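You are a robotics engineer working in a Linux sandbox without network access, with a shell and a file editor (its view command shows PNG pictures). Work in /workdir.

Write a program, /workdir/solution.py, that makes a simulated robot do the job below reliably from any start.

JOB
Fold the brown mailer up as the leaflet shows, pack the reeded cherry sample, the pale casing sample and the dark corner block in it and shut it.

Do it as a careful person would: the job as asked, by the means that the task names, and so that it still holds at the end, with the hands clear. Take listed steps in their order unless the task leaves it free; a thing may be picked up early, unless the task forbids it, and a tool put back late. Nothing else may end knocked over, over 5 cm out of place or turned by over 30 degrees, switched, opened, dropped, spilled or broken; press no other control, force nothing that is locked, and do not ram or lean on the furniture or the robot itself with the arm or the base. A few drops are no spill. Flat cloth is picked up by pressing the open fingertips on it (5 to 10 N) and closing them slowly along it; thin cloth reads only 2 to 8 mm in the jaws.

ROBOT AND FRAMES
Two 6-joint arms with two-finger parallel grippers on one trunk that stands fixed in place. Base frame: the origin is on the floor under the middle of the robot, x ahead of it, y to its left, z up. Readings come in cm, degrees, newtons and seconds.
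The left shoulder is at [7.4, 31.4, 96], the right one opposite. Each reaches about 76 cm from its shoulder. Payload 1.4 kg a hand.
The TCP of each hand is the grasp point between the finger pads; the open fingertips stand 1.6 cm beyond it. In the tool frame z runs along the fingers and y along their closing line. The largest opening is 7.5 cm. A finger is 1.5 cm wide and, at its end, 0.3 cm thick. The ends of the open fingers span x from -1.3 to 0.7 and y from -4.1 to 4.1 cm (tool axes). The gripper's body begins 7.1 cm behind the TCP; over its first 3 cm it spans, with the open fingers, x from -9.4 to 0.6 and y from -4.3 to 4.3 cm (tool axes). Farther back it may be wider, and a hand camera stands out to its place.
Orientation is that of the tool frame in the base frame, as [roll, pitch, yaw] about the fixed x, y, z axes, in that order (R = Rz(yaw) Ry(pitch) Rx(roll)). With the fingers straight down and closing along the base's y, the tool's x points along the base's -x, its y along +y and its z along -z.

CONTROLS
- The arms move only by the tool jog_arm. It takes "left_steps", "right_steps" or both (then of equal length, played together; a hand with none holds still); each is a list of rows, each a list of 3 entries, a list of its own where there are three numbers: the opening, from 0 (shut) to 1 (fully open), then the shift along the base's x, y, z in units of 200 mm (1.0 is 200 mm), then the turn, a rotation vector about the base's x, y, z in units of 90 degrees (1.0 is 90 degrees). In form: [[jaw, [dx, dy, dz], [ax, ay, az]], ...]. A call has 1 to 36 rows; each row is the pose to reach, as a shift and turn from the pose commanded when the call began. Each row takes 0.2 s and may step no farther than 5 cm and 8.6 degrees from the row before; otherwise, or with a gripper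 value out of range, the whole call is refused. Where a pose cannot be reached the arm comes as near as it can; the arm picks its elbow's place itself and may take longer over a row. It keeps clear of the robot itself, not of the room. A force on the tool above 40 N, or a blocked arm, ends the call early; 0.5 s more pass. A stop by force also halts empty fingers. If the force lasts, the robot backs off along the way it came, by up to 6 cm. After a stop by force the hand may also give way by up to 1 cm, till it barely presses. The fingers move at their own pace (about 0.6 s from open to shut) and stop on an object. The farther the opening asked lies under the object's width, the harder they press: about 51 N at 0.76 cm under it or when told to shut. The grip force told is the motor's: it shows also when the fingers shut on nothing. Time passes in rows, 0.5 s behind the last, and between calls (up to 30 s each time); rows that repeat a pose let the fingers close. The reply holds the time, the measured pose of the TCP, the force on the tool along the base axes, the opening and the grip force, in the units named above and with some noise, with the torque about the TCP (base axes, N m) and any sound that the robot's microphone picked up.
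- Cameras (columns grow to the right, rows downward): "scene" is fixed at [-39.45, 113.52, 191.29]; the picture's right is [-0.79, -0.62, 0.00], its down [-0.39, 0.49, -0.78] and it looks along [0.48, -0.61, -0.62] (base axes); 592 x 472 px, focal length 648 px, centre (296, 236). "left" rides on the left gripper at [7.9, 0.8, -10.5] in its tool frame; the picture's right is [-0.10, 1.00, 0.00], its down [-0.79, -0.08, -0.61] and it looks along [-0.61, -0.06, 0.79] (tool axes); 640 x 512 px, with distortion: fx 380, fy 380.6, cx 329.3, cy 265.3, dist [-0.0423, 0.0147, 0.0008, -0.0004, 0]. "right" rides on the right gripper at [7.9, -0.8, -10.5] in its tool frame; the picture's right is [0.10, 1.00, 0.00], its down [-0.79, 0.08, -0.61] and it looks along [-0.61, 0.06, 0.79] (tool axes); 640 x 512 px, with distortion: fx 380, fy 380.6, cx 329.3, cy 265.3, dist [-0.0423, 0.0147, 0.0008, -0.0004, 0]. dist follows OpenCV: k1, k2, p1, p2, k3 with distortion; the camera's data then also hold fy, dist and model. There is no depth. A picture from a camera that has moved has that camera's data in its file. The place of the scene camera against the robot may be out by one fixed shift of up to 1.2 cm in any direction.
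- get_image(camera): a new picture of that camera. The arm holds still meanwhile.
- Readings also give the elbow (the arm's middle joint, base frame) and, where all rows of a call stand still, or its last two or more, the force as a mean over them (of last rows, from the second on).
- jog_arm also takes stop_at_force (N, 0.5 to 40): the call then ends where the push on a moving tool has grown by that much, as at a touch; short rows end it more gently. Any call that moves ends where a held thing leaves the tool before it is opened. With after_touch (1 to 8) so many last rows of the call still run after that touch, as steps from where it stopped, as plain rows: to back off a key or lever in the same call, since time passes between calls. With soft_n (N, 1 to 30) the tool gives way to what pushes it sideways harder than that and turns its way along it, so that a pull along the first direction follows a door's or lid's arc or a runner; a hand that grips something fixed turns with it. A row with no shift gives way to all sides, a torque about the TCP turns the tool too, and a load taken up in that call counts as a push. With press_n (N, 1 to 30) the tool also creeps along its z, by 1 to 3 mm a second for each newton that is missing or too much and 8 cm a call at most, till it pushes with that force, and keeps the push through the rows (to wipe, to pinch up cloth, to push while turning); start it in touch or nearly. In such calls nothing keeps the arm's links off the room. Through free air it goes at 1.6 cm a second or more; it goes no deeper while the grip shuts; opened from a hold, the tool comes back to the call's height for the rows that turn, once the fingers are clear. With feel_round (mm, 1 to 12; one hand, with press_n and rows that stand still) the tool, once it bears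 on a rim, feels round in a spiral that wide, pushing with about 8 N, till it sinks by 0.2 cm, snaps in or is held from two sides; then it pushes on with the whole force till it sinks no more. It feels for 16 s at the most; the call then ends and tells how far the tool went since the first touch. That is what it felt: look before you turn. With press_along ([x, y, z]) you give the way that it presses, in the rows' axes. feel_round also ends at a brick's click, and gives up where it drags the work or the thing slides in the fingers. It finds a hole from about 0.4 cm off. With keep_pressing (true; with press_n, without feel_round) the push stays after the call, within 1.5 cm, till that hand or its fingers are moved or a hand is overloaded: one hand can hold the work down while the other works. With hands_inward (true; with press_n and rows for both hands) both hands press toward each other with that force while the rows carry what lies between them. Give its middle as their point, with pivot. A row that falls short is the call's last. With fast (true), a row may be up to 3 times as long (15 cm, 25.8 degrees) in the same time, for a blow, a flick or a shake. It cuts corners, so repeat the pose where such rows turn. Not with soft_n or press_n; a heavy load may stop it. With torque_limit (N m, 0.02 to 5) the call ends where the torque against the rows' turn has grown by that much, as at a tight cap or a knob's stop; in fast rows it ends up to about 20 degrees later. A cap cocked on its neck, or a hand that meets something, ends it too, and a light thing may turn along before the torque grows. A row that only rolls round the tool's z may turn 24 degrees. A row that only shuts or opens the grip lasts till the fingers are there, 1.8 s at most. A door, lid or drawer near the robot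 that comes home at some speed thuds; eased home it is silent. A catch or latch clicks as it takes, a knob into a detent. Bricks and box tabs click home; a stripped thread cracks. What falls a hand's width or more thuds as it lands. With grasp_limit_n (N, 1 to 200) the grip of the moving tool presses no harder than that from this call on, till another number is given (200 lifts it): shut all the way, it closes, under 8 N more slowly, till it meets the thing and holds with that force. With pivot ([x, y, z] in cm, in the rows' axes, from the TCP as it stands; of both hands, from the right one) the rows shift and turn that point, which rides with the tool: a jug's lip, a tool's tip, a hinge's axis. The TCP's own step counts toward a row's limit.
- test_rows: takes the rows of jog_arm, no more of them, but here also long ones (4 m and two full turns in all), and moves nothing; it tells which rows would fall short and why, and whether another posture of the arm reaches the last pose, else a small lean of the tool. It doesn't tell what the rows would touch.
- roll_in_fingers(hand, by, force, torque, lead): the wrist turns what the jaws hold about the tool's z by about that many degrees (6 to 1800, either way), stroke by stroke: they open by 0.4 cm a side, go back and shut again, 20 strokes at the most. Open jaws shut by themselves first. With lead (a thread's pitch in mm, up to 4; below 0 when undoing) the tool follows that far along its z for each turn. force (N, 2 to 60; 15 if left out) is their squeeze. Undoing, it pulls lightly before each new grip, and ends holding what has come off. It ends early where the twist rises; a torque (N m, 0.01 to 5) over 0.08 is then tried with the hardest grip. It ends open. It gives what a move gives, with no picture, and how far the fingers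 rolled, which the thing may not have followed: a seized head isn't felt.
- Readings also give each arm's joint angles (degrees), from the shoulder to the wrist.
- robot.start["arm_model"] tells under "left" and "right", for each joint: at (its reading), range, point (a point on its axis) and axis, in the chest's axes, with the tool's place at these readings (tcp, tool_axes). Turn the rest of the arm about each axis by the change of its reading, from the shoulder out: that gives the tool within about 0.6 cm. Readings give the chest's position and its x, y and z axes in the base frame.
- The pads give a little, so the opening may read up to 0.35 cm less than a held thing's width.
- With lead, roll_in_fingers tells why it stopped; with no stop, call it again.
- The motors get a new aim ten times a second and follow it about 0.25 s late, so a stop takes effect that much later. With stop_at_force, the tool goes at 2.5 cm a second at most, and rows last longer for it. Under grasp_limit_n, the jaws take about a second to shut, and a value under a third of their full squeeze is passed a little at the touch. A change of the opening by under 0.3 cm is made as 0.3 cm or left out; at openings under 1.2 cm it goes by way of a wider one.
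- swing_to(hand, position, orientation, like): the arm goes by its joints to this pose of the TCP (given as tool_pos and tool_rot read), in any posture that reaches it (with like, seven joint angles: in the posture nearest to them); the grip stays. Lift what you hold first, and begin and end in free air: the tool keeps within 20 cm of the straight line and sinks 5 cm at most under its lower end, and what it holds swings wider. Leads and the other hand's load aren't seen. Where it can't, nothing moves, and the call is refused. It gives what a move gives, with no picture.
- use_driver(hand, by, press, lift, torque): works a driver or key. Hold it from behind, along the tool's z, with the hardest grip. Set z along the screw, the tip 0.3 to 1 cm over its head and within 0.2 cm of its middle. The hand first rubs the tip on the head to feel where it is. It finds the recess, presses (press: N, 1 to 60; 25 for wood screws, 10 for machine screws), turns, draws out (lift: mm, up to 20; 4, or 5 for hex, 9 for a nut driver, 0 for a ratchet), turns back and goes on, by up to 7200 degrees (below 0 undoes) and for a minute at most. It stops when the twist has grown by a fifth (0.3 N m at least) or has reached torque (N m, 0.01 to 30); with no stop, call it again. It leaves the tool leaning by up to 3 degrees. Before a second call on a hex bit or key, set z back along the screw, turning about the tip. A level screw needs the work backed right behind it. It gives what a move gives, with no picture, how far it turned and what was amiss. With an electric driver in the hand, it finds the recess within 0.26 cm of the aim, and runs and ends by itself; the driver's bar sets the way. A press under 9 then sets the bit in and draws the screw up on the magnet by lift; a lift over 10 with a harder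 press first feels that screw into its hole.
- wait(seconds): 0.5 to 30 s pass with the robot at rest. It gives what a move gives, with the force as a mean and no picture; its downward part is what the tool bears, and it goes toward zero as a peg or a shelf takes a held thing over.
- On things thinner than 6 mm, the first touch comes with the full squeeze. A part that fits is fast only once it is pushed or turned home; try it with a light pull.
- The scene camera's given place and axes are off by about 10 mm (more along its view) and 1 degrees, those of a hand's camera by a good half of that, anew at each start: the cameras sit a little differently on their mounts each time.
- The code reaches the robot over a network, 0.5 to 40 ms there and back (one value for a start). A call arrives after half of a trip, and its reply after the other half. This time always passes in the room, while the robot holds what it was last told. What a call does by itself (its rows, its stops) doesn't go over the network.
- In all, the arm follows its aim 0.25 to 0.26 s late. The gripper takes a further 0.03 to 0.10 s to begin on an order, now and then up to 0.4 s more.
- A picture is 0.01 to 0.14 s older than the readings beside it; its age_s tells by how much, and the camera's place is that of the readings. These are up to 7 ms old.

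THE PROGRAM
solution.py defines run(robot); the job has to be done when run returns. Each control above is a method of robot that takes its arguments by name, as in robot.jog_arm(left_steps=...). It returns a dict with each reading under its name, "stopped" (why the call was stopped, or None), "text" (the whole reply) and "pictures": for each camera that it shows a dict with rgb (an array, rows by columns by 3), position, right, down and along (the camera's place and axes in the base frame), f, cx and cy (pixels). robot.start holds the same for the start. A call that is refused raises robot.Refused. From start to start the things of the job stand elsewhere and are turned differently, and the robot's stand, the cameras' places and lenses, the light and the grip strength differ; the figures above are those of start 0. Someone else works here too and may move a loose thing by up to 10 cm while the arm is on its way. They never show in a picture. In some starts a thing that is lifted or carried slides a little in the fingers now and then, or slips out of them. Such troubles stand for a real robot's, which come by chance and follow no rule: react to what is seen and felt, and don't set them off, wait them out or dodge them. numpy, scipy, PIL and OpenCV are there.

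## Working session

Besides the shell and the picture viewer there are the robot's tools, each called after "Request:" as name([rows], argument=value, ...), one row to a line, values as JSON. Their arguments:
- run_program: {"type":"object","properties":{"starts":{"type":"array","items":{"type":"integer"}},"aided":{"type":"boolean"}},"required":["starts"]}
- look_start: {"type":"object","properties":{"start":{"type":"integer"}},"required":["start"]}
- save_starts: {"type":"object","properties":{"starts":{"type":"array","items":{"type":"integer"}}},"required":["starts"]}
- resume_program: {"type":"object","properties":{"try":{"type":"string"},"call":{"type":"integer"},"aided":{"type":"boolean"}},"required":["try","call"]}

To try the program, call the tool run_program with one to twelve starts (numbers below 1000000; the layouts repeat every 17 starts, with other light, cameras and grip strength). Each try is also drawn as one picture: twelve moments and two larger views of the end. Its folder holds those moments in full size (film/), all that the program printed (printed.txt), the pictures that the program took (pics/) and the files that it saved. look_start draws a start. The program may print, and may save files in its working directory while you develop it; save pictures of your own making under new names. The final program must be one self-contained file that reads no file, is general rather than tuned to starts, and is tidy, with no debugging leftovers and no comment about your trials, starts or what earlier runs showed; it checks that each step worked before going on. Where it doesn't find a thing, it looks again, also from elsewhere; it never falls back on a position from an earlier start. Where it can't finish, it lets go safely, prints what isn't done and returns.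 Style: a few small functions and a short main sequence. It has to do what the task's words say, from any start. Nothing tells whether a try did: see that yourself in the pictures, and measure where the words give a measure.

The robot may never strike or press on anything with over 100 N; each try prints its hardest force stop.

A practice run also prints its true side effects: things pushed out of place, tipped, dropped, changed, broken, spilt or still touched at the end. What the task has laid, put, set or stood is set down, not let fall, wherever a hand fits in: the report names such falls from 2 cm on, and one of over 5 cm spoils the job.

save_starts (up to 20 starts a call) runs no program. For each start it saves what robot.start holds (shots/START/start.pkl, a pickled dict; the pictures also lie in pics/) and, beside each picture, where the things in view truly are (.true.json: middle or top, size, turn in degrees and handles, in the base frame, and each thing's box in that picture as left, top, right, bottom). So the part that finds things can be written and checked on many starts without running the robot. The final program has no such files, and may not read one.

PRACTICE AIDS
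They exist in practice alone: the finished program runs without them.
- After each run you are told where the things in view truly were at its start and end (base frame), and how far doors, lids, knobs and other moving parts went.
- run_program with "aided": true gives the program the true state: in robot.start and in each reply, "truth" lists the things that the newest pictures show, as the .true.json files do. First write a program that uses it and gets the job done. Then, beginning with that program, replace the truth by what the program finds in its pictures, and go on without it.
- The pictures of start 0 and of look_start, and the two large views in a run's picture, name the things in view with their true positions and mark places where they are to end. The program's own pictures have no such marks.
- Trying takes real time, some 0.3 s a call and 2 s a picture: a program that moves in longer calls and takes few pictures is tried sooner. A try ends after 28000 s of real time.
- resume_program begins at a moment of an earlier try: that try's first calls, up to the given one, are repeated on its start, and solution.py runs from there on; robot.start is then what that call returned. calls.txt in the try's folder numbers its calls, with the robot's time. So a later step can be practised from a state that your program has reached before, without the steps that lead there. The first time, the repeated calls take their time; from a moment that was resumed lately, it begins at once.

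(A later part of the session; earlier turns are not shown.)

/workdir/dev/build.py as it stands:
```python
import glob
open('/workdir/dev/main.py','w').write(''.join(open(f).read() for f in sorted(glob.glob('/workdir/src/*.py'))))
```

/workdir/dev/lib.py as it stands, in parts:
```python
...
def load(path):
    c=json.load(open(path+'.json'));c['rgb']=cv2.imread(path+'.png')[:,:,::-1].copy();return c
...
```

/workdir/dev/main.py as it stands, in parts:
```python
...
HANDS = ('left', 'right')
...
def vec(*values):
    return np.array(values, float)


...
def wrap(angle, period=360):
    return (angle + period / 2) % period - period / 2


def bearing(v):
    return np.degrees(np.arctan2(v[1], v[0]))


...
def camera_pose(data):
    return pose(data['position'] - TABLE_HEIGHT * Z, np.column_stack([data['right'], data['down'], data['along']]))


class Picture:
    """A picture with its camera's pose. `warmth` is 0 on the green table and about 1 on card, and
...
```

```bash
cd /workdir && cat dev/c2.py; for r in 067 068 069 070 071 072 074 084; do echo "=== $r"; cat runs/${r}_start16/solution.py; done
```

```text
from lib import *
from collections import namedtuple
import re
TIP=pose([0,0,1.6]);W=A([.2,.75,.45,.35,.35,.35]);KP=A([80,80,80,10,10,10.])
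Way=namedtuple('Way','T point push jaw')
SIGN={'left':1,'right':-1};OTHER={'left':'right','right':'left'}
LOW=A([-140,-80,25,-84,6,-114.]);HIGH=A([165,112,168,84,174,114.])
class Trouble(Exception): pass
def tool(tilt=0,lean=0,spin=0,yaw=0):
    """right-hand sense: top tilted outward, leaned toward the robot, camera spun from the robot's side toward the middle"""
    return rot([0,1,0],tilt)@rot([0,0,1],yaw)@rot([1,0,0],lean)@rot([0,0,1],-spin)@axes([0,0,-1],x=[0,-1,0])
def pad(jaw,x=0): return A([x,-3.75*jaw,0])
class Side:
    def __init__(s,h,box):
        s.h=h;k=round((np.degrees(np.arctan2(box[1,0],box[0,0]))+90)/90);R=box[:3,:3]@rot([0,0,1],-90*k)
        s.m=np.diag([1,-SIGN[h],1,1.]);s.M=pose(box[:3,3],R@np.diag([-SIGN[h],1,1]))
    def __call__(s,p,R,push=(0,0,0),jaw=0,point=(0,0,0)):
        return Way(s.M@pose(p,R)@s.m,s.m[:3,:3]@point,s.M[:3,:3]@push,jaw)
    def of(s,T,point=(0,0,0)): return app(inv(s.M)@T@s.m,point)
class Arm:
    def __init__(s,h,cal):
        s.h=h;s.cal=cal;s.bias=np.zeros(6);s.way=np.zeros(6);s.q=None;s.push=np.zeros(3);s.point=np.zeros(3)
    def tip(s,q=None): return pose(s.cal[12:])@fk(s.h,(s.q if q is None else q)+s.cal[:6])@TIP
    def solve(s,T,q=None,point=(0,0,0)):
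        if q is None: q=A([-SIGN[s.h]*np.degrees(np.arctan2(T[1,3]-30*SIGN[s.h],T[0,3]-6)),40,90,45,90,0])
        for i in range(40):
            C,P,X,_=fk(s.h,q+s.cal[:6],True);C=pose(s.cal[12:])@C@TIP@pose(point)
            e=np.r_[T[:3,3]-C[:3,3],5*np.radians(rvec(T[:3,:3]@C[:3,:3].T))]
            J=np.vstack([np.cross(X,C[:3,3]-s.cal[12:]-P).T,5*X.T]);free=np.ones(6)
            for k in range(3):
                F=J*free;d=np.degrees(np.linalg.solve(F.T@F+.3*np.eye(6),F.T@e));stuck=(q<=LOW)&(d<0)|(q>=HIGH)&(d>0)
                if not stuck.any(): break
                free[stuck]=0
            q=np.clip(q+d*min(1,15/max(1e-9,np.abs(d).max())),LOW,HIGH)
            if np.abs(d).max()<.02: break
        return q,np.linalg.norm(e)
    def row(s,q,d):
        s.way=np.where(np.abs(d)>.04,np.sign(d),s.way);T,P,X,_=fk(s.h,q,True)
        give=np.degrees(np.cross(X,app(T@TIP,s.point)-P)@s.push/100/KP)
        return fk(s.h,np.clip(q+s.bias+s.way*W+give,LO,HI)),s.jaw
    def plan(s,ways,step,turn):
        rows=[];qp=s.q
        for w in ways:
            a=s.tip(s.goal)@pose(w.point);f,j=s.push,s.jaw;s.point=w.point
            n=int(max(1,np.ceil(np.linalg.norm(w.T[:3,3]-a[:3,3])/step),np.ceil(np.linalg.norm(rvec(w.T[:3,:3]@a[:3,:3].T))/turn),np.ceil(np.linalg.norm(w.push-f)/3)))
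            for t in np.arange(1,n+1)/n:
                q,e=s.solve(blend(a,w.T,t),s.goal,w.point)
                if (e>.15 or q[3]>76 or q[2]<35) and t==1: print('  near',s.h,round(e,2),q.round())
                if e>1.5: raise Trouble(f'{s.h} out of reach {q} {w.T[:3,3]}')
                s.push=f+(w.push-f)*t;s.jaw=j+(w.jaw-j)*t;rows.append(s.row(q,q-qp));s.goal=qp=q
        return rows
    def give(s,f):
        T,P,X,_=fk(s.h,s.q,True);J=np.cross(X,app(T@TIP,s.point)-P).T;return J@(J.T@f/100/KP)
    def miss(s): return s.tip()[:3,3]-s.tip(s.goal)[:3,3]
class Ctl:
    def __init__(s,robot,start=None,resume=None):
        s.r=robot;s.truth={};s.st={};s.n=0;s.log=[]
        if resume:
            s.arm,s.n,s.st,s.keep=pickle.load(open('/workdir/runs/'+resume+'.pkl','rb'));s.n-=1;s.take(robot.start);return
        cal=pickle.load(open('/workdir/dev/cal.pkl','rb'));s.keep={}
        s.arm={h:Arm(h,cal.get((start,h),np.zeros(15))) for h in H};s.take(robot.start);s.n=0
        for h,a in s.arm.items(): a.sent=a.meas;a.goal=a.q.copy();a.jaw=min(1,s.st[h+'_opening']/7.5)
    def check(s,name):
        s.look('scene');pickle.dump((s.arm,s.n,s.st,s.keep),open(name+'.pkl','wb'));print('CHECK',name,s.n,s.angles(),s.where())
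    def take(s,r):
        s.n+=1;s.last=r
        for line in r.get('text','').split('\n'):
            if re.search('click|thud|crack|heard|sound|snap',line): print('  SOUND',s.n,line[:120])
        for k,v in r.items():
            if k not in('pictures','truth','text'): s.st[k]=v
        for h,a in s.arm.items():
            if h+'_tool_pos' in r:
                a.meas=pose(r[h+'_tool_pos'],Ro.from_euler('xyz',r[h+'_tool_rot'],degrees=True).as_matrix())
                a.q=ik(h,a.meas,np.delete(A(r[h+'_joint angles']),2))[0]
        s.fresh={t['name'].replace('brown mailer ',''):t for t in r.get('truth',[])};s.truth.update(s.fresh)
        s.log.append(dict(n=s.n,q={h:a.q for h,a in s.arm.items()},truth=r.get('truth'),st=dict(s.st),cmd={h:(getattr(a,'sent',None),a.way.copy(),a.push.copy()) for h,a in s.arm.items() if h+'_tool_pos' in r}))
        return r
    def save(s): pickle.dump(s.log,open('log.pkl','wb'))
    def look(s,c): return s.take(s.r.get_image(camera=c))['pictures'][c]
    def sync(s,h):
        a=s.arm[h];a.sent=a.meas;a.goal=a.q.copy();a.bias*=0;a.push=np.zeros(3)
    def press(s,h,f,n=15,along=(0,0,-1),**kw):
        r=s.take(s.r.jog_arm(**{h+'_steps':[[s.arm[h].jaw,[0,0,0],[0,0,0]]]*n},press_n=f,press_along=list(along),**kw));s.sync(h);return r
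    def wait(s,t): s.take(s.r.wait(seconds=t))
    def send(s,rows,**kw):
        n=max(map(len,rows.values()));rows={h:r+[r[-1]]*(n-len(r)) for h,r in rows.items()}
        out={h:[] for h in rows};prev={h:s.arm[h].sent for h in rows}
        for i in range(n):
            m=max(int(np.ceil(max(1e-3,np.linalg.norm(r[i][0][:3,3]-prev[h][:3,3])/4.8,np.linalg.norm(rvec(r[i][0][:3,:3]@prev[h][:3,:3].T))/8.3))) for h,r in rows.items())
            for h,r in rows.items(): out[h]+=[(blend(prev[h],r[i][0],(k+1)/m),r[i][1]) for k in range(m)];prev[h]=r[i][0]
        while out[h]:
            a={}
            for h,p in out.items():
                c=s.arm[h].sent;p=p[:36];s.arm[h].sent=p[-1][0]
                a[h+'_steps']=[[float(np.clip(j,0,1)),((T[:3,3]-c[:3,3])/20).tolist(),(rvec(T[:3,:3]@c[:3,:3].T)/90).tolist()] for T,j in p]
            r=s.take(s.r.jog_arm(**a,**kw));bad=r['stopped'] or [(k,r[k]) for k in r if 'out of reach' in k or 'short' in k]
            if bad and 'held thing left' in str(bad):
                k=int(re.search(r'row (\d+)',bad).group(1));print('  left tool',s.n,k)
                for h in out: s.arm[h].sent=s.arm[h].meas
                return s.send({h:p[k-1:] for h,p in out.items()},**kw)
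            if bad: raise Trouble(f'call {s.n}: {bad}')
            out={h:p[36:] for h,p in out.items()}
    def see(s,S,tag,cams=('right','left','scene')):
        x={}
        for c in cams: s.look(c);x.update(s.fresh)
        s.fresh=x;s.show(S,tag)
    def move(s,paths,step=2.5,turn=7,tol=None,tries=4,**kw):
        s.send({h:s.arm[h].plan(w,step,turn) for h,w in paths.items()},**kw)
        if tol: s.settle(list(paths),tol,tries)
    def go(s,h,*ways,**kw): s.move({h:ways},**kw)
    def settle(s,hs,tol,tries=4):
        for i in range(tries):
            rows={}
            for h in hs:
                a=s.arm[h];e=a.goal-a.q
                if np.linalg.norm(a.miss())>tol:
                    e=np.where(np.abs(e)>A([.04,.04,.06,.1,.12,.3]),e,0);d=e*np.where(np.sign(e)==a.way,.6,.1);rows[h]=[]
                    for k in range(2): a.bias=np.clip(a.bias+d/2,-8,8);rows[h].append(a.row(a.goal,e))
            if not rows: return
            s.send(rows)
    def box(s):
        t=s.truth['brown mailer'];return pose([*t['centre'][:2],74],rot([0,0,1],t['yaw']))
    def now(s,k): return s.truth[k]['now']
    def bw(s):
        if 'back wall' in s.fresh: return s.now('back wall')
        for k in('left back ear','right back ear'):
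            if k in s.fresh: a=A(s.fresh[k]['axis']);return 90-np.degrees(np.arctan(a[0]/a[2]))
    def where(s): t=s.truth['brown mailer'];return f"box{t['centre']} y{t['yaw']:.0f} t{t['tilt']}"+('' if 'brown mailer' in s.fresh else ' STALE')
    def angles(s): return ' '.join(f"{''.join(w[0] for w in k.split())}={t['now']:.0f}" for k,t in sorted(s.fresh.items()) if 'now' in t and abs(t['now'])>1.5 and re.search(s.only,k))
    only=''
    def show(s,S,tag=''):
        a=s.arm[S.h];R=S.M[:3,:3].T;np.set_printoptions(precision=1)
        print(f'#{s.n}',tag,S.h[0],np.round(S.of(a.tip()@pose(a.point)),1),'e',np.round(R@a.miss(),1),'F',np.round(R@s.st[S.h+'_force']).astype(int),s.angles(),s.where())
def yaw_of(T): return np.degrees(np.arctan2(T[1,0],T[0,0]))
def wrap(a): return (a+180)%360-180
=== 067
import sys; sys.path.insert(0,'/workdir/dev')
from steps import *
def run(robot):
    b=Ctl(robot,resume='033_start16/o1')
    try:
        back_wall(b);b.check('low');back_over(b);b.check('ell')
    except Trouble as e: print('TROUBLE',e)
    b.save()
=== 068
import sys; sys.path.insert(0,'/workdir/dev')
from steps import *
def run(robot):
    b=Ctl(robot,resume='067_start16/ell');h='right'
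    try:
        front_wall(b);b.check('o2')
        S=Side(h,b.box());O=Side('left',STATION);grip=holder(O,90,0,4)
        ear(b,S,1,86,138);b.check('bear')
        prefold(b,S,O,grip)
        S=Side(h,b.box());ear(b,S,-1,top=135);b.check('ears')
        S=Side(h,b.box());raise_L(b,S,O,grip);b.check('L')
    except Trouble as e: print('TROUBLE',e)
    b.save()
=== 069
import sys; sys.path.insert(0,'/workdir/dev')
from steps import *
def run(robot):
    b=Ctl(robot,resume='068_start16/ears');h='right'
    try:
        b.look('scene');S=Side(h,b.box());O=Side('left',STATION);grip=holder(O,90,0,4)
        nudge(b,S);raise_L(b,S,O,grip);b.check('L')
        S=Side(h,b.box());close_roll(b,S,O);b.check('roll')
    except Trouble as e: print('TROUBLE',e)
    b.save()
=== 070
import sys; sys.path.insert(0,'/workdir/dev')
from steps import *
def run(robot):
    b=Ctl(robot,resume='069_start16/roll');h='right'
    try:
        b.look('scene');S=Side(h,b.box());O=Side('left',STATION);b.arm[h].bias*=0
        def see(t): b.see(S,f"{t} {b.st[h+'_opening']} {b.st[h+'_grip_force']}",(O.h,'scene'))
        V=lambda gap,z=2.5:S([10,.5,z],tool(0,28),(0,0,0),gap/7.5,pad(gap/7.5))
        b.go(h,V(1.6),V(1.6));see('relax')
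        b.go(h,V(1.2),V(1.2),V(1.2),V(1.2));see(1.2)
        b.go(h,V(.7),V(.7),V(.7),V(.7));see(.7)
        b.go(h,V(0),V(0),V(0),V(0));see(0);b.wait(4);see(0)
        b.go(h,V(2.5),V(2.5),V(2.5),V(2.5));see('open');b.check('locked')
    except Trouble as e: print('TROUBLE',e)
    b.save()
=== 071
import sys; sys.path.insert(0,'/workdir/dev')
from steps import *
def run(robot):
    b=Ctl(robot,resume='070_start16/locked');h='left'
    try:
        b.look('scene');box=b.box();S=Side(h,box);O=Side('right',box);b.arm['right'].bias*=0
        b.go('right',on_roll(O,0,.3),on_roll(O,0,.1),on_roll(O,0),on_roll(O,0),on_roll(O));grip=on_roll(O)
        b.go(h,*[holder(S,jaw=.5)]*3,S([10,-5.65,13],tool(24,0,-90),jaw=.5),S([18,-2,16],tool(35,15),jaw=0));b.see(S,'swap')
        S=Side(h,b.box());ear(b,S,1,88,138)
        prefold(b,S,O,grip)
        S=Side(h,b.box());ear(b,S,-1,top=135);b.check('ears')
        S=Side(h,b.box());raise_L(b,S,O,grip)
        S=Side(h,b.box());close_roll(b,S,O);b.check('roll')
    except Trouble as e: print('TROUBLE',e)
    b.save()
=== 072
import sys; sys.path.insert(0,'/workdir/dev')
from steps import *
def run(robot):
    b=Ctl(robot,resume='071_start16/ears');h='left'
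    try:
        b.look('scene');box=b.box();S=Side(h,box);O=Side('right',box);a=b.arm['right'];grip=Way(a.tip(a.goal),np.zeros(3),a.push,0)
        raise_L(b,S,O,grip)
        S=Side(h,b.box());close_roll(b,S,O);b.check('roll')
    except Trouble as e: print('TROUBLE',e)
    b.save()
=== 074
import sys; sys.path.insert(0,'/workdir/dev')
from steps import *
def run(robot):
    b=Ctl(robot,resume='072_start16/roll')
    try:
        b.look('scene');box=b.box();SS=[Side(h,box) for h in H]
        for a in b.arm.values(): a.bias*=0
        b.move({S.h:[on_roll(S,0,.35)]*3+[on_roll(S,0,.35,12),S([24,-6,22],tool(10,10),jaw=.7)] for S in SS})
        pack(b,'left','pale casing sample',5.6);pack(b,'right','dark corner block',5.5);pack(b,'left','reeded cherry sample',0);b.check('packed')
    except Trouble as e: print('TROUBLE',e)
    b.save()
=== 084
import sys; sys.path.insert(0,'/workdir/dev')
from steps import *
def run(robot):
    b=Ctl(robot,resume='074_start16/packed')
    b.only='lid|tuck'
    def sides(): b.look('scene');return [Side(h,b.box()) for h in H]
    try:
        L,R=sides();take_top(b,L);L,R=sides();wing(b,R);leave_top(b,L)
        L,R=sides();take_top(b,R);L,R=sides();wing(b,L)
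        b.go('right',top(Side('right',STATION)),step=.5,tol=.2);L,R=sides()
        put_stop(b,L);crease_tuck(b,R,L);b.check('creased');L,R=sides()
        b.go('right',R([11,1,24],tool(35,10,-90),jaw=.8));shut(b,R,L)
        b.go('left',stop(L,1.5),L([13,8.5,9],tool(50,-3)),REST(L));b.wait(10);b.check('in')
    except Trouble as e: print('TROUBLE',e)
    b.save()
```

```bash
cd /workdir && cat tmp/cal3.py; echo ------; cat tmp/t1.py; echo ------; cat dev/dry.py; echo -----; cat dev/mont.py; echo ----; cat runs/006_start16/solution.py; python -c "
import pickle,numpy as np
np.set_printoptions(precision=2,suppress=True,linewidth=200)
for k,v in pickle.load(open('dev/cal.pkl','rb')).items(): print(k,v)"
```

```text
import sys; sys.path.insert(0,'/workdir/dev')
from vis import *
O=pickle.load(open('tmp/cal1.pkl','rb'))
c=load('runs/004_start16/pics/003_right');a16=apex(c['rgb'],217,212)
TIP={('006_start16','left'):[(212.82,226.93),(315.73,217.56),(422.78,209.37)],('006_start13','left'):[(217.96,226.54),(329.53,215.3),(445.13,204.71)],
('006_start16','right'):[a16,(329.63,215.23),(439.98,224.75)],('006_start13','right'):[(233.11,211.1),(342.46,219.08),(447.97,227.72)]}
K=list(TIP);DS=[[o for o in O if (o['run'],o['h'])==k] for k in K]
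for D in DS:
    for o in D: o['qm']=ik(o['h'],o['meas'],o['q'])[0]
def one(x,g,D,k):
    h=k[1];M=CAM[h]@dT(x[6:12]);r=[]
    for o in D:
        T=inv(o['B'])@pose(x[12:15])@fk(h,o['qm']+x[:6]);d=inv(o['T']@inv(M))@T;r.append(np.r_[d[:3,3],rvec(d[:3,:3])*.5])
    t=project(D[0]['c'],A([[g[0],-g[2],g[1]],[g[0],0,g[1]],[g[0],g[2],g[1]]]),M)-A(TIP[k])
    return np.r_[np.ravel(r),t.ravel()*.5,x[:6]*.01,x[6:9]*.05,x[9:12]*.05,x[12:]*.02],A(r),t
def res(X): return np.concatenate([one(X[3+15*i:18+15*i],X[:3],DS[i],K[i])[0] for i in range(4)])
sp=np.zeros((len(res(np.r_[.5,1.6,3.85,np.zeros(60)])),63));sp[:,:3]=1;n=0
for i in range(4):
    m=len(DS[i])*6+21;sp[n:n+m,3+15*i:18+15*i]=1;n+=m
X=np.r_[.5,1.6,3.85,np.zeros(60)]
for it in range(8):
    r=res(X);J=np.zeros((len(r),63))
    for j in range(18):
        d=np.zeros(63);idx=[j] if j<3 else [j+15*i for i in range(4)];d[idx]=1e-3;col=(res(X+d)-r)/1e-3
        for i in idx: J[:,i]=col*sp[:,i]
    w=1/(1+(r/.3)**2)**.25;X=X-np.linalg.lstsq(J*w[:,None],r*w,rcond=None)[0]
print(X[:3]);cal={}
for i,k in enumerate(K):
    x=X[3+15*i:18+15*i];_,r,t=one(x,X[:3],DS[i],k);print(k,x,r.std(0),t.ravel());cal[int(k[0][-2:]),k[1]]=x
    E=A([(pose(x[12:15])@fk(k[1],o['qm']+x[:6]))[:3,3]-o['meas'][:3,3] for o in DS[i]]);print('  tcp err',E.mean(0),E.std(0))
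pickle.dump(cal,open('dev/cal.pkl','wb'))
------
import sys,pickle,json,time; sys.path.insert(0,'/workdir/dev')
from main import *
np.set_printoptions(precision=2,suppress=True,linewidth=200)
for i in range(17):
    s=pickle.load(open(f'shots/{i}/start.pkl','rb'));t=json.load(open(f'shots/{i}/pics/000_scene.true.json'))['things'][0];o=[]
    for c in('scene',)+HANDS:
        d=s['pictures'][c];t0=time.time();p=Picture(d,camera_pose(d))
        m=p.search(Mailer(flat_pose(44,-8)),28,180,2);t1=time.time()
        m,q=p.fit(m,free=range(6),reaches=(3,2,1,.5,.3) if c!='scene' else (3,2,1,.6))
        o.append(f"{m.T[0,3]-t['centre'][0]:5.1f}{m.T[1,3]-t['centre'][1]:6.1f}{wrap(bearing(m.T[:,0])-t['yaw']):5.0f} q{q:.2f} ({t1-t0:.1f},{time.time()-t1:.1f})")
        if c!='scene':
            a=Arm(c,s);o.append(''.join('ny'[p.fingertip(p.pixels(vec(.54,y,-.08),a.mount)) is not None] for y in(-3.95,3.95)))
    print(i,' | '.join(o))
------
"""dry run of solution.py against a mock that just follows commands (checks reach only). usage: dry.py run/name"""
import sys,os; sys.path.insert(0,'/workdir/dev'); sys.path.insert(0,'/workdir'); os.chdir('/workdir/tmp')
from c2 import *
import glob
ck=sys.argv[1];arm,n,st,keep=pickle.load(open('/workdir/runs/'+ck+'.pkl','rb'))
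L=pickle.load(open('/workdir/runs/'+ck.split('/')[0]+'/log.pkl','rb'));tr={}
for e in L:
    if e['n']<=n:
        for t in e['truth'] or []: tr[t['name']]=t
class Mock:
    def __init__(s): s.T={h:arm[h].sent for h in H};s.q={h:arm[h].q for h in H};s.start=s.rep()
    def rep(s):
        r=dict(st,text='',stopped=None,truth=list(tr.values()),pictures={c:None for c in('left','right','scene')})
        for h in H:
            s.q[h]=ik(h,s.T[h],s.q[h])[0];r[h+'_tool_pos']=s.T[h][:3,3];r[h+'_tool_rot']=Ro.from_matrix(s.T[h][:3,:3]).as_euler('xyz',True);r[h+'_joint angles']=np.insert(s.q[h],2,0)
        return r
    def jog_arm(s,**k):
        for h in H:
            if h+'_steps' in k:
                c=s.T[h]
                for j,d,w in k[h+'_steps']:
                    s.T[h]=pose(c[:3,3]+A(d)*20,Ro.from_rotvec(np.radians(A(w)*90)).as_matrix()@c[:3,:3]);s.q[h]=ik(h,s.T[h],s.q[h])[0]
        return s.rep()
    def wait(s,**k): return s.rep()
    get_image=wait
Ctl.show=lambda *a:None;Ctl.check=lambda *a:None;Ctl.dry=True
import solution;solution.run(Mock());print('dry done')
-----
import sys,cv2,numpy as np,glob,os
# usage: mont.py run cols scale names...
rn=sys.argv[1].split(':');run=sorted(glob.glob('/workdir/runs/%03d_%s'%(int(rn[0]),'start'+rn[1] if len(rn)>1 else '*')))[0];cols=int(sys.argv[2]);sc=float(sys.argv[3])
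fs=[]
for a in sys.argv[4:]:
    if a=='all': fs+=sorted(glob.glob(run+'/pics/*.png'))[3:]
    elif a.startswith('f'): fs+=sorted(glob.glob(run+'/film/%02d_*.png'%int(a[1:])))
    elif '-' in a:
        lo,hi=map(int,a.split('-'));fs+=[f for f in sorted(glob.glob(run+'/pics/*.png')) if lo<=int(os.path.basename(f).split('_')[0])<=hi]
    elif a.isdigit(): fs+=sorted(glob.glob(run+'/pics/%03d_*.png'%int(a)))
    else: fs+=sorted(glob.glob(run+'/'+a))
T=[]
for f in fs:
    im=cv2.imread(f);k=min(640/im.shape[1],512/im.shape[0],1);im=cv2.resize(im,None,fx=k,fy=k,interpolation=cv2.INTER_AREA) if k<1 else im
    c=np.zeros((512,640,3),np.uint8);c[:im.shape[0],:im.shape[1]]=im
    c=cv2.resize(c,None,fx=sc,fy=sc,interpolation=cv2.INTER_AREA if sc<1 else cv2.INTER_CUBIC)
    cv2.putText(c,os.path.basename(f)[:-4],(4,16),0,.55,(0,255,255),2);T.append(c)
while len(T)%cols: T.append(T[0]*0)
cv2.imwrite('/workdir/tmp/m.png',np.vstack([np.hstack(T[i:i+cols]) for i in range(0,len(T),cols)]))
print(len(fs))
----
import sys; sys.path.insert(0,'/workdir/dev')
from lib import *
def run(robot):
    b=Bot(robot);B=b.box();rng=np.random.default_rng(1)
    park={'left':pose([24,45,100],DOWN),'right':pose([24,-45,100],DOWN)}
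    b.both([park['left']],[park['right']],jl=0,jr=0)
    for h in H:
        s=1 if h=='left' else -1;n=0
        while n<24:
            p=A([rng.uniform(30,46),B[1,3]+rng.uniform(-12,12),rng.uniform(83,98)])
            az=np.degrees(np.arctan2(p[1]-30*s,p[0]-6))
            R=rot([0,0,1],az)@rot([0,1,0],rng.uniform(-30,10))@rot([1,0,0],rng.uniform(-30,30))@rot([0,0,1],rng.uniform(-100,100))@DOWN
            T=pose(p,R);q,e=ik(h,T);C=T@CAM[h]
            hit=C[:3,3]+C[:3,2]*(74-C[2,3])/C[2,2];l=app(inv(B),hit)
            if e>.05 or q[2]<45 or abs(q[3])>80 or abs(q[5])>110 or C[2,2]>-.55 or abs(l[0])>14 or not -8<l[1]<18: continue
            b.go(h,T,hold=2,step=4);b.look(h);n+=1
            if n%4==0:
                for k in range(4):
                    T=pose(T[:3,3]+rng.normal(size=3)*.7,rot(rng.normal(size=3),2)@T[:3,:3]);b.go(h,T,hold=1)
                b.look(h)
        b.go(h,park[h])
    b.save()
(16, 'left') [ 0.06  0.44 -0.06  5.83  0.45  1.25  0.45  0.21 -0.18 -0.49  0.02 -0.22  2.44  0.21 -0.53]
(13, 'left') [ 0.    0.32  0.32  0.88  0.72  0.21 -0.12  0.3   0.91  0.07  0.2   0.48  0.39 -0.03 -0.02]
(16, 'right') [-0.61  0.09  0.72  3.62 -0.95 -2.68  0.2  -0.01  0.78 -0.9  -0.57  0.3   1.72  0.29 -0.21]
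(13, 'right') [-0.69 -0.16  0.86 -0.54 -1.19 -1.47 -0.36  0.22  0.26  0.41 -0.2   0.59  0.12  0.13  0.15]
```

```bash
cd /workdir && cat runs/033_start16/solution.py; cat shots/16/pics/*scene*.true.json | python -c "
import sys,json
d=json.load(sys.stdin)
for t in (d if isinstance(d,list) else d.get('things',d)): print(t)"; ls shots/16 shots/16/pics; cat dev/lib.py | head -60
```

```text
import sys; sys.path.insert(0,'/workdir/dev')
from steps import *
def run(robot):
    b=Ctl(robot,16)
    try:
        drag(b,pose([41,-10,74],rot([0,0,1],0)));b.check('o1')
        walls(b);b.check('walls')
    except Trouble as e: print('TROUBLE',e)
    b.save()
{'name': 'brown mailer', 'centre': [41.6, -4.5, 74.1], 'size': [19.6, 11.3, 0.3], 'yaw': -86.0, 'tilt': 0, 'foot_top_z': [74.0, 74.3], 'box': [225, 213, 308, 281]}
{'name': 'reeded cherry sample', 'centre': [33.2, 26.8, 74.9], 'size': [4.4, 7.5, 1.8], 'yaw': 104.0, 'tilt': 0, 'foot_top_z': [74.0, 75.8], 'box': [179, 161, 215, 183]}
{'name': 'brown mailer inside', 'top': [42.0, -4.5, 74.3], 'size': [15.2, 8.6], 'yaw': -86.0}
{'name': 'pale casing sample', 'centre': [57.8, 17.8, 74.9], 'size': [4.4, 7.5, 1.8], 'yaw': -105.0, 'tilt': 0, 'foot_top_z': [74.0, 75.8], 'box': [289, 169, 321, 182]}
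{'name': 'dark corner block', 'centre': [48.6, -40.5, 74.9], 'size': [4.6, 4.6, 1.8], 'yaw': -137.0, 'tilt': 0, 'foot_top_z': [74.0, 75.8], 'box': [342, 345, 378, 378]}
{'name': 'brown mailer right front ear', 'centre': [33.8, -17.1, 74.1], 'handles': [[34.4, -19.0, 74.1]], 'moves': 'turns', 'axis': [-1.0, -0.08, 0.0], 'pivot': [33.4, -14.6, 74.1], 'now': -0.0, 'shut_open': [90.0, 0.0], 'box': [225, 280, 261, 303]}
{'name': 'brown mailer right outer wall', 'centre': [42.5, -17.5, 74.1], 'moves': 'turns', 'axis': [-1.0, -0.08, 0.0], 'pivot': [42.3, -14.3, 74.1], 'now': -0.0, 'shut_open': [90.0, 0.0], 'box': [255, 267, 321, 303]}
{'name': 'brown mailer right wall top', 'centre': [42.8, -20.9, 74.1], 'moves': 'turns', 'axis': [-1.0, -0.08, 0.0], 'pivot': [42.8, -20.6, 74.1], 'now': 0.0, 'shut_open': [90.0, 0.0], 'box': [267, 287, 320, 303]}
{'name': 'brown mailer right inner wall', 'centre': [43.1, -24.4, 74.1], 'handles': [[43.2, -26.7, 74.1]], 'moves': 'turns', 'axis': [-1.0, -0.08, 0.0], 'pivot': [42.8, -21.3, 74.1], 'now': 0.0, 'shut_open': [90.0, 0.0], 'box': [268, 289, 332, 326]}
{'name': 'brown mailer front wall', 'centre': [32.8, -5.2, 74.1], 'moves': 'turns', 'axis': [-0.08, 1.0, 0.0], 'pivot': [35.9, -4.9, 74.1], 'now': 0.0, 'shut_open': [90.0, 0.0], 'box': [198, 225, 254, 288]}
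{'name': 'brown mailer right back ear', 'centre': [51.1, -15.8, 74.1], 'handles': [[50.9, -17.8, 74.1]], 'moves': 'turns', 'axis': [-1.0, -0.08, 0.0], 'pivot': [51.1, -13.3, 74.1], 'now': 0.0, 'shut_open': [90.0, 0.0], 'box': [309, 259, 339, 282]}
{'name': 'brown mailer left front ear', 'centre': [32.0, 6.8, 74.1], 'handles': [[32.3, 8.8, 74.1]], 'moves': 'turns', 'axis': [1.0, 0.08, 0.0], 'pivot': [32.0, 4.3, 74.1], 'now': -0.0, 'shut_open': [90.0, 0.0], 'box': [196, 213, 224, 231]}
{'name': 'brown mailer left inner wall', 'centre': [40.1, 15.4, 74.1], 'handles': [[39.9, 17.7, 74.1]], 'moves': 'turns', 'axis': [1.0, 0.08, 0.0], 'pivot': [40.3, 12.3, 74.1], 'now': 0.0, 'shut_open': [90.0, 0.0], 'box': [211, 186, 253, 207]}
{'name': 'brown mailer left wall top', 'centre': [40.3, 11.9, 74.1], 'moves': 'turns', 'axis': [1.0, 0.08, 0.0], 'pivot': [40.3, 11.6, 74.1], 'now': 0.0, 'shut_open': [90.0, 0.0], 'box': [218, 199, 253, 208]}
{'name': 'brown mailer left outer wall', 'centre': [40.6, 8.5, 74.1], 'moves': 'turns', 'axis': [1.0, 0.08, 0.0], 'pivot': [40.8, 5.3, 74.1], 'now': -0.0, 'shut_open': [90.0, 0.0], 'box': [217, 201, 274, 224]}
{'name': 'brown mailer back wall', 'centre': [50.4, -3.8, 74.1], 'moves': 'turns', 'axis': [0.08, -1.0, 0.0], 'pivot': [47.2, -4.1, 74.1], 'now': -0.0, 'shut_open': [90.0, 0.0], 'box': [275, 208, 336, 266]}
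shots/16:
pics
start.pkl

shots/16/pics:
000_left.json
000_left.png
000_left.true.json
000_right.json
000_right.png
000_right.true.json
000_scene.json
000_scene.png
000_scene.true.json
import numpy as np, cv2, pickle, json
from scipy.spatial.transform import Rotation as Ro
np.set_printoptions(precision=2,suppress=True,linewidth=200)
A=np.array
def unit(v): v=np.asarray(v,float); return v/np.linalg.norm(v)
def rot(axis,deg): return Ro.from_rotvec(unit(axis)*np.radians(deg)).as_matrix()
def pose(p=(0,0,0),R=np.eye(3)):
    T=np.eye(4);T[:3,:3]=R;T[:3,3]=p;return T
inv=np.linalg.inv
def app(T,p): return np.asarray(p,float)@T[:3,:3].T+T[:3,3]
def rvec(R): return np.degrees(Ro.from_matrix(R).as_rotvec())
def axes(z,x=None,y=None):
    z=unit(z)
    if x is not None:
        y=unit(np.cross(z,x))
    else:
        y=A(y,float);y=unit(y-z*(y@z))
    return np.column_stack([np.cross(y,z),y,z])
DOWN=axes([0,0,-1],y=[0,1,0])
def blend(a,b,s):
    return pose(a[:3,3]+(b[:3,3]-a[:3,3])*s,Ro.from_rotvec(np.radians(rvec(b[:3,:3]@a[:3,:3].T))*s).as_matrix()@a[:3,:3])
# kinematics (base frame) at q=[0,0,90,0,90,0]
Q0=A([0,0,90,0,90,0.])
LO=A([-148,-88,2,-88,2,-118.]);HI=A([173,118,175,88,178,118.])
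def chain(h):
    s=1 if h=='left' else -1
    P=A([[6,30*s,91.91],[8,30*s,96],[8,30*s,122.4],[32.5,30*s,128.4],[39.9,30*s,132.35],[43.43,30*s,128.4]])
    X=A([[0,0,-s],[0,1,0],[0,1,0],[0,1,0],[0,0,s],[-s,0,0]],float)
    return P,X,pose([56.53,30*s,124.0],A([[0,0,1],[0,1,0],[-1,0,0.]]))
def rodr(a,t):
    K=A([[0,-a[2],a[1]],[a[2],0,-a[0]],[-a[1],a[0],0]]);return np.eye(3)+np.sin(t)*K+(1-np.cos(t))*K@K
def fk(h,q,full=False):
    P,X,T0=chain(h);T=np.eye(4);Ps=[];Xs=[];Ts=[]
    for p,a,v in zip(P,X,np.radians(q-Q0)):
        Ps.append(app(T,p));Xs.append(T[:3,:3]@a);r=rodr(a,v);T=T@pose(p-r@p,r);Ts.append(T)
    return (T@T0,A(Ps),A(Xs),Ts) if full else T@T0
def ik(h,T,q=None,it=60):
    s=1 if h=='left' else -1
    if q is None:
        az=np.degrees(np.arctan2(T[1,3]-30*s,T[0,3]-6));q=A([-s*az,40,90,45,90,0.])
    q=A(q,float)
    for i in range(it):
        C,P,X,_=fk(h,q,True);e=np.r_[T[:3,3]-C[:3,3],20*np.radians(rvec(T[:3,:3]@C[:3,:3].T))]
        if np.abs(e).max()<.01: break
        J=np.vstack([np.cross(X,C[:3,3]-P).T,20*X.T]);d=np.degrees(J.T@np.linalg.solve(J@J.T+.5*np.eye(6),e))
        q=np.clip(q+d*min(1,25/np.abs(d).max()),LO,HI)
    return q,np.linalg.norm(e)
H=('left','right')
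class Bot:
    def __init__(s,robot):
        s.r=robot;s.meas={};s.cmd={};s.jaw={};s.st={};s.log=[];s.n=0;s.truth={}
        s.take(robot.start)
        for h in H:
            if h in s.meas: s.cmd[h]=s.meas[h].copy();s.jaw[h]=min(1,s.st[h+'_opening']/7.5)
    def take(s,r):
        s.last=r
        for k,v in r.items():
            if k not in('pictures','truth','text'): s.st[k]=v
        for h in H:
            if h+'_tool_pos' in r: s.meas[h]=pose(r[h+'_tool_pos'],Ro.from_euler('xyz',r[h+'_tool_rot'],degrees=True).as_matrix())
```

```bash
cd /workdir && python - <<'E'
import cv2,numpy as np
T=[]
for i in (0,1,5,7):
    row=[]
    for c in('scene','left','right'):
        im=cv2.imread(f'shots/{i}/pics/000_{c}.png');k=np.zeros((512,640,3),np.uint8);k[:im.shape[0],:im.shape[1]]=im[:512,:640];row.append(cv2.resize(k,None,fx=.7,fy=.7,interpolation=cv2.INTER_AREA))
    T.append(np.hstack(row))
cv2.imwrite('tmp/m.png',np.vstack(T))
E
python - <<'E'
import pickle,numpy as np
for i in range(17):
    s=pickle.load(open(f'/workdir/shots/{i}/start.pkl','rb'));print(i,s['left_tool_pos'],s['right_tool_pos'],s['chest position'] if i<2 else '')
E
```

```text
0 [21.6, 50.46, 101.91] [26.63, -5.68, 95.37] [-0.02, 0.0, 96.0]
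1 [25.27, 10.29, 101.42] [33.66, -20.53, 98.77] [0.01, 0.0, 96.01]
2 [37.6, 44.68, 95.23] [27.7, -18.55, 101.77] 
3 [26.17, 7.35, 97.63] [32.95, -21.61, 95.29] 
4 [31.76, 10.86, 98.68] [35.55, -16.81, 95.34] 
5 [28.72, 42.61, 95.15] [33.7, -20.31, 95.26] 
6 [31.34, 36.75, 94.9] [28.2, -27.55, 101.95] 
7 [27.38, 1.54, 98.2] [30.53, -31.25, 97.48] 
8 [34.9, 18.43, 95.27] [30.96, -12.16, 95.23] 
9 [27.29, 2.39, 95.31] [36.57, -28.82, 95.19] 
10 [31.78, 10.31, 95.34] [30.94, -12.44, 95.29] 
11 [29.42, 56.0, 95.4] [26.82, -5.4, 95.29] 
12 [26.1, 8.69, 101.76] [35.51, -17.13, 95.38] 
13 [32.7, 7.21, 95.28] [29.14, -26.49, 97.85] 
14 [32.41, 7.82, 95.31] [32.59, -22.12, 98.79] 
15 [27.36, 1.75, 95.38] [31.86, -23.21, 95.29] 
16 [30.05, 15.04, 99.98] [35.42, -17.31, 95.31] 
```

View /workdir/tmp/m.png

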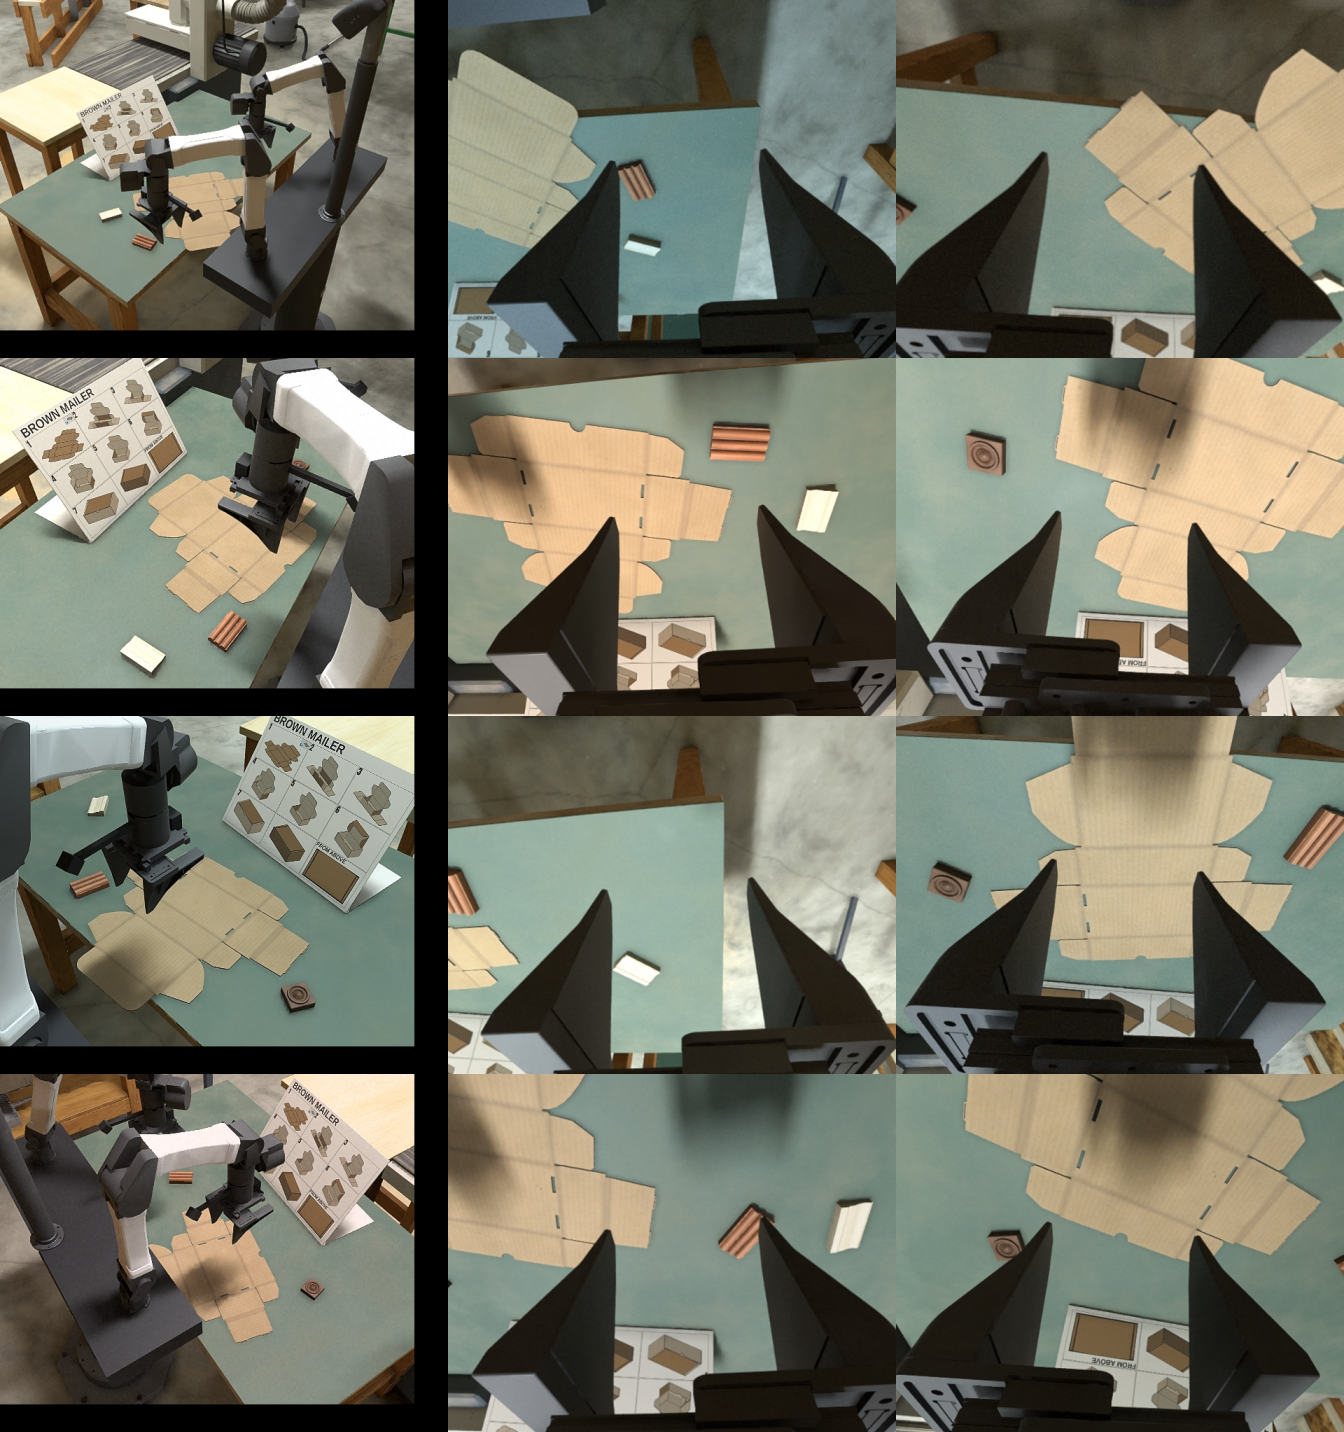

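```bash
cd /workdir && python dev/build.py && cat > tmp/t2.py <<'E'
import sys,pickle,json,time; sys.path.insert(0,'/workdir/dev')
from main import *
np.set_printoptions(precision=2,suppress=True,linewidth=200)
R={};crops=[]
for i in range(17):
    s=pickle.load(open(f'shots/{i}/start.pkl','rb'))
    for c in HANDS:
        d=s['pictures'][c];p=Picture(d,camera_pose(d))
        for t in json.load(open(f'shots/{i}/pics/000_{c}.true.json'))['things']:
            if t['name'] in('reeded cherry sample','pale casing sample','dark corner block','brown mailer'):
                l,tp,r,b=t['box']
                if l<3 or tp<3 or r>636 or b>508: continue
                cx,cy=(l+r)//2,(tp+b)//2;w=max(3,min(r-l,b-tp)//5)
                W,L=p.warmth[cy-w:cy+w,cx-w:cx+w],p.light[cy-w:cy+w,cx-w:cx+w]
                if np.median(L)>.25: R.setdefault(t['name'],[]).append((np.median(W),np.median(L)))
                if t['name']!='brown mailer' and 50<cx<590 and 50<cy<460:
                    sl=np.s_[cy-50:cy+50,cx-50:cx+50]
                    crops.append(np.vstack([p.rgb[sl][...,::-1],cv2.applyColorMap(np.clip(p.warmth[sl]*80+20,0,255).astype(np.uint8),cv2.COLORMAP_JET)]))
for k,v in R.items(): v=np.array(v);print(k,len(v),'\n W',np.sort(v[:,0]),'\n L',np.sort(v[:,1]))
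crops=crops[:36];cv2.imwrite('tmp/m.png',np.vstack([np.hstack(crops[i:i+12]) for i in range(0,len(crops)-11,12)]))
for i in range(17):
    T={t['name']:t for c in('scene',)+HANDS for t in json.load(open(f'shots/{i}/pics/000_{c}.true.json'))['things']}
    print(i,[(round(np.hypot(t['centre'][0]-6,abs(t['centre'][1])-30)),round(wrap(t['yaw']+90-bearing(vec(*t['centre'][:2])-[6,30*np.sign(t['centre'][1])]),180))) for n,t in sorted(T.items()) if 'sample' in n or 'block' in n])
E
python tmp/t2.py
```

```text
Traceback (most recent call last):
  File "/workdir/tmp/t2.py", line 11, in <module>
    l,tp,r,b=t['box']
             ~^^^^^^^
KeyError: 'box'
```

View /workdir/tmp/m.png

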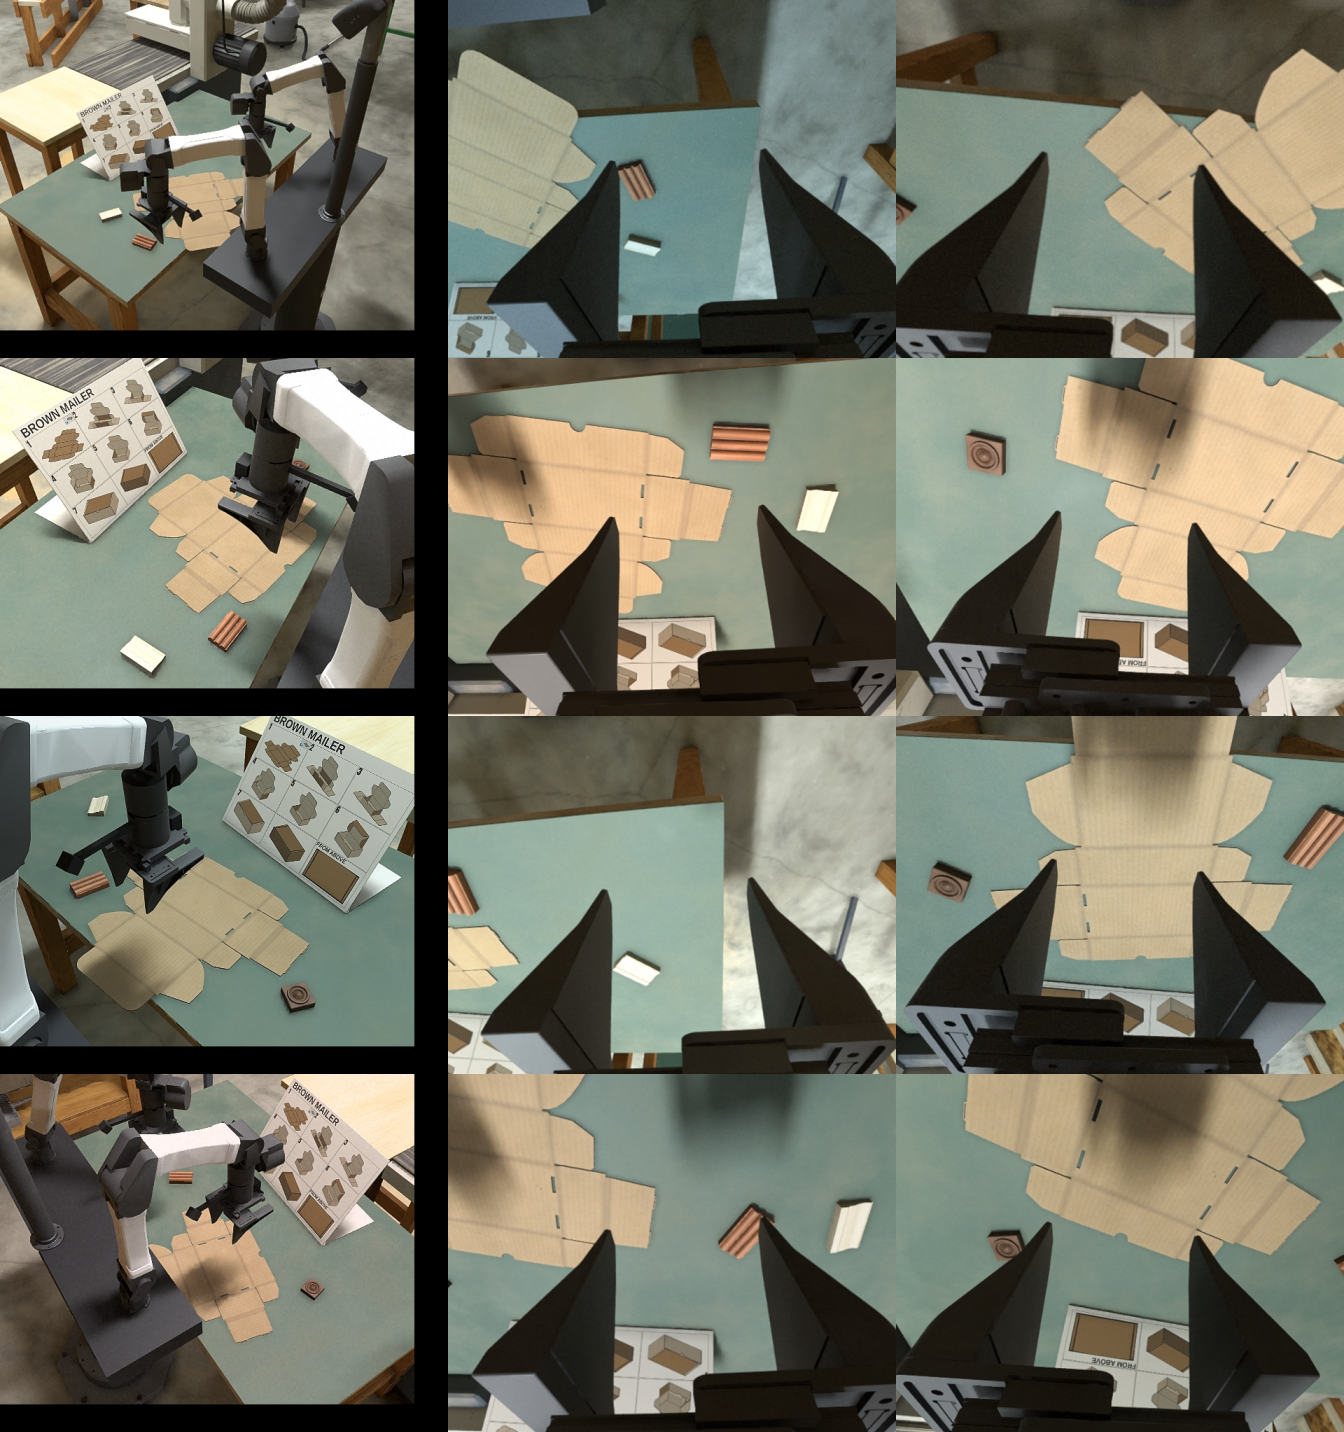

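```bash
cd /workdir && sed -i "s/            if t\['name'\] in(/            if 'box' in t and t['name'] in(/" tmp/t2.py && python tmp/t2.py
```

```text
reeded cherry sample 15 
 W [1.   1.33 1.34 1.36 1.37 1.38 1.39 1.39 1.42 1.42 1.43 1.43 1.44 1.45 1.47] 
 L [0.68 0.7  0.89 0.93 1.04 1.06 1.08 1.1  1.1  1.1  1.1  1.11 1.12 1.13 1.16]
pale casing sample 21 
 W [0.22 0.35 0.37 0.44 0.44 0.44 0.48 0.48 0.49 0.51 0.52 0.52 0.52 0.53 0.54 0.54 0.55 0.55 0.57 0.58 0.6 ] 
 L [0.88 1.53 1.65 1.66 1.68 1.71 1.71 1.71 1.72 1.74 1.76 1.78 1.78 1.8  1.81 1.83 1.83 1.86 1.87 1.88 1.91]
brown mailer 24 
 W [0.48 0.77 0.79 0.79 0.79 0.8  0.8  0.81 0.82 0.82 0.82 0.82 0.82 0.83 0.83 0.83 0.83 0.84 0.84 0.84 0.84 0.84 0.84 0.86] 
 L [0.92 1.22 1.24 1.32 1.32 1.38 1.39 1.39 1.4  1.42 1.43 1.43 1.43 1.45 1.47 1.47 1.48 1.48 1.49 1.49 1.49 1.49 1.52 1.54]
dark corner block 10 
 W [0.94 0.96 0.98 0.99 0.99 0.99 0.99 0.99 1.   1.03] 
 L [0.68 0.69 0.7  0.7  0.7  0.71 0.71 0.72 0.73 0.76]
0 [(45, -33), (58, 54), (39, -4)]
1 [(33, 7), (35, -2), (27, -68)]
2 [(40, 37), (54, -55), (61, 5)]
3 [(38, -15), (48, -43), (23, 20)]
4 [(37, -8), (46, 15), (35, -14)]
5 [(45, -14), (54, 43), (41, 21)]
6 [(38, 87), (44, 68), (37, 24)]
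7 [(46, 34), (35, 14), (41, -4)]
8 [(35, 34), (50, 79), (33, 20)]
9 [(51, 56), (53, -49), (38, 29)]
10 [(58, -16), (50, -29), (38, -2)]
11 [(38, 65), (40, -59), (62, -18)]
12 [(38, 90), (25, -14), (40, -50)]
13 [(39, 14), (51, -25), (30, 59)]
14 [(45, 39), (60, -66), (32, 80)]
15 [(38, 20), (31, 56), (42, -88)]
16 [(44, -33), (53, -2), (27, 21)]
```

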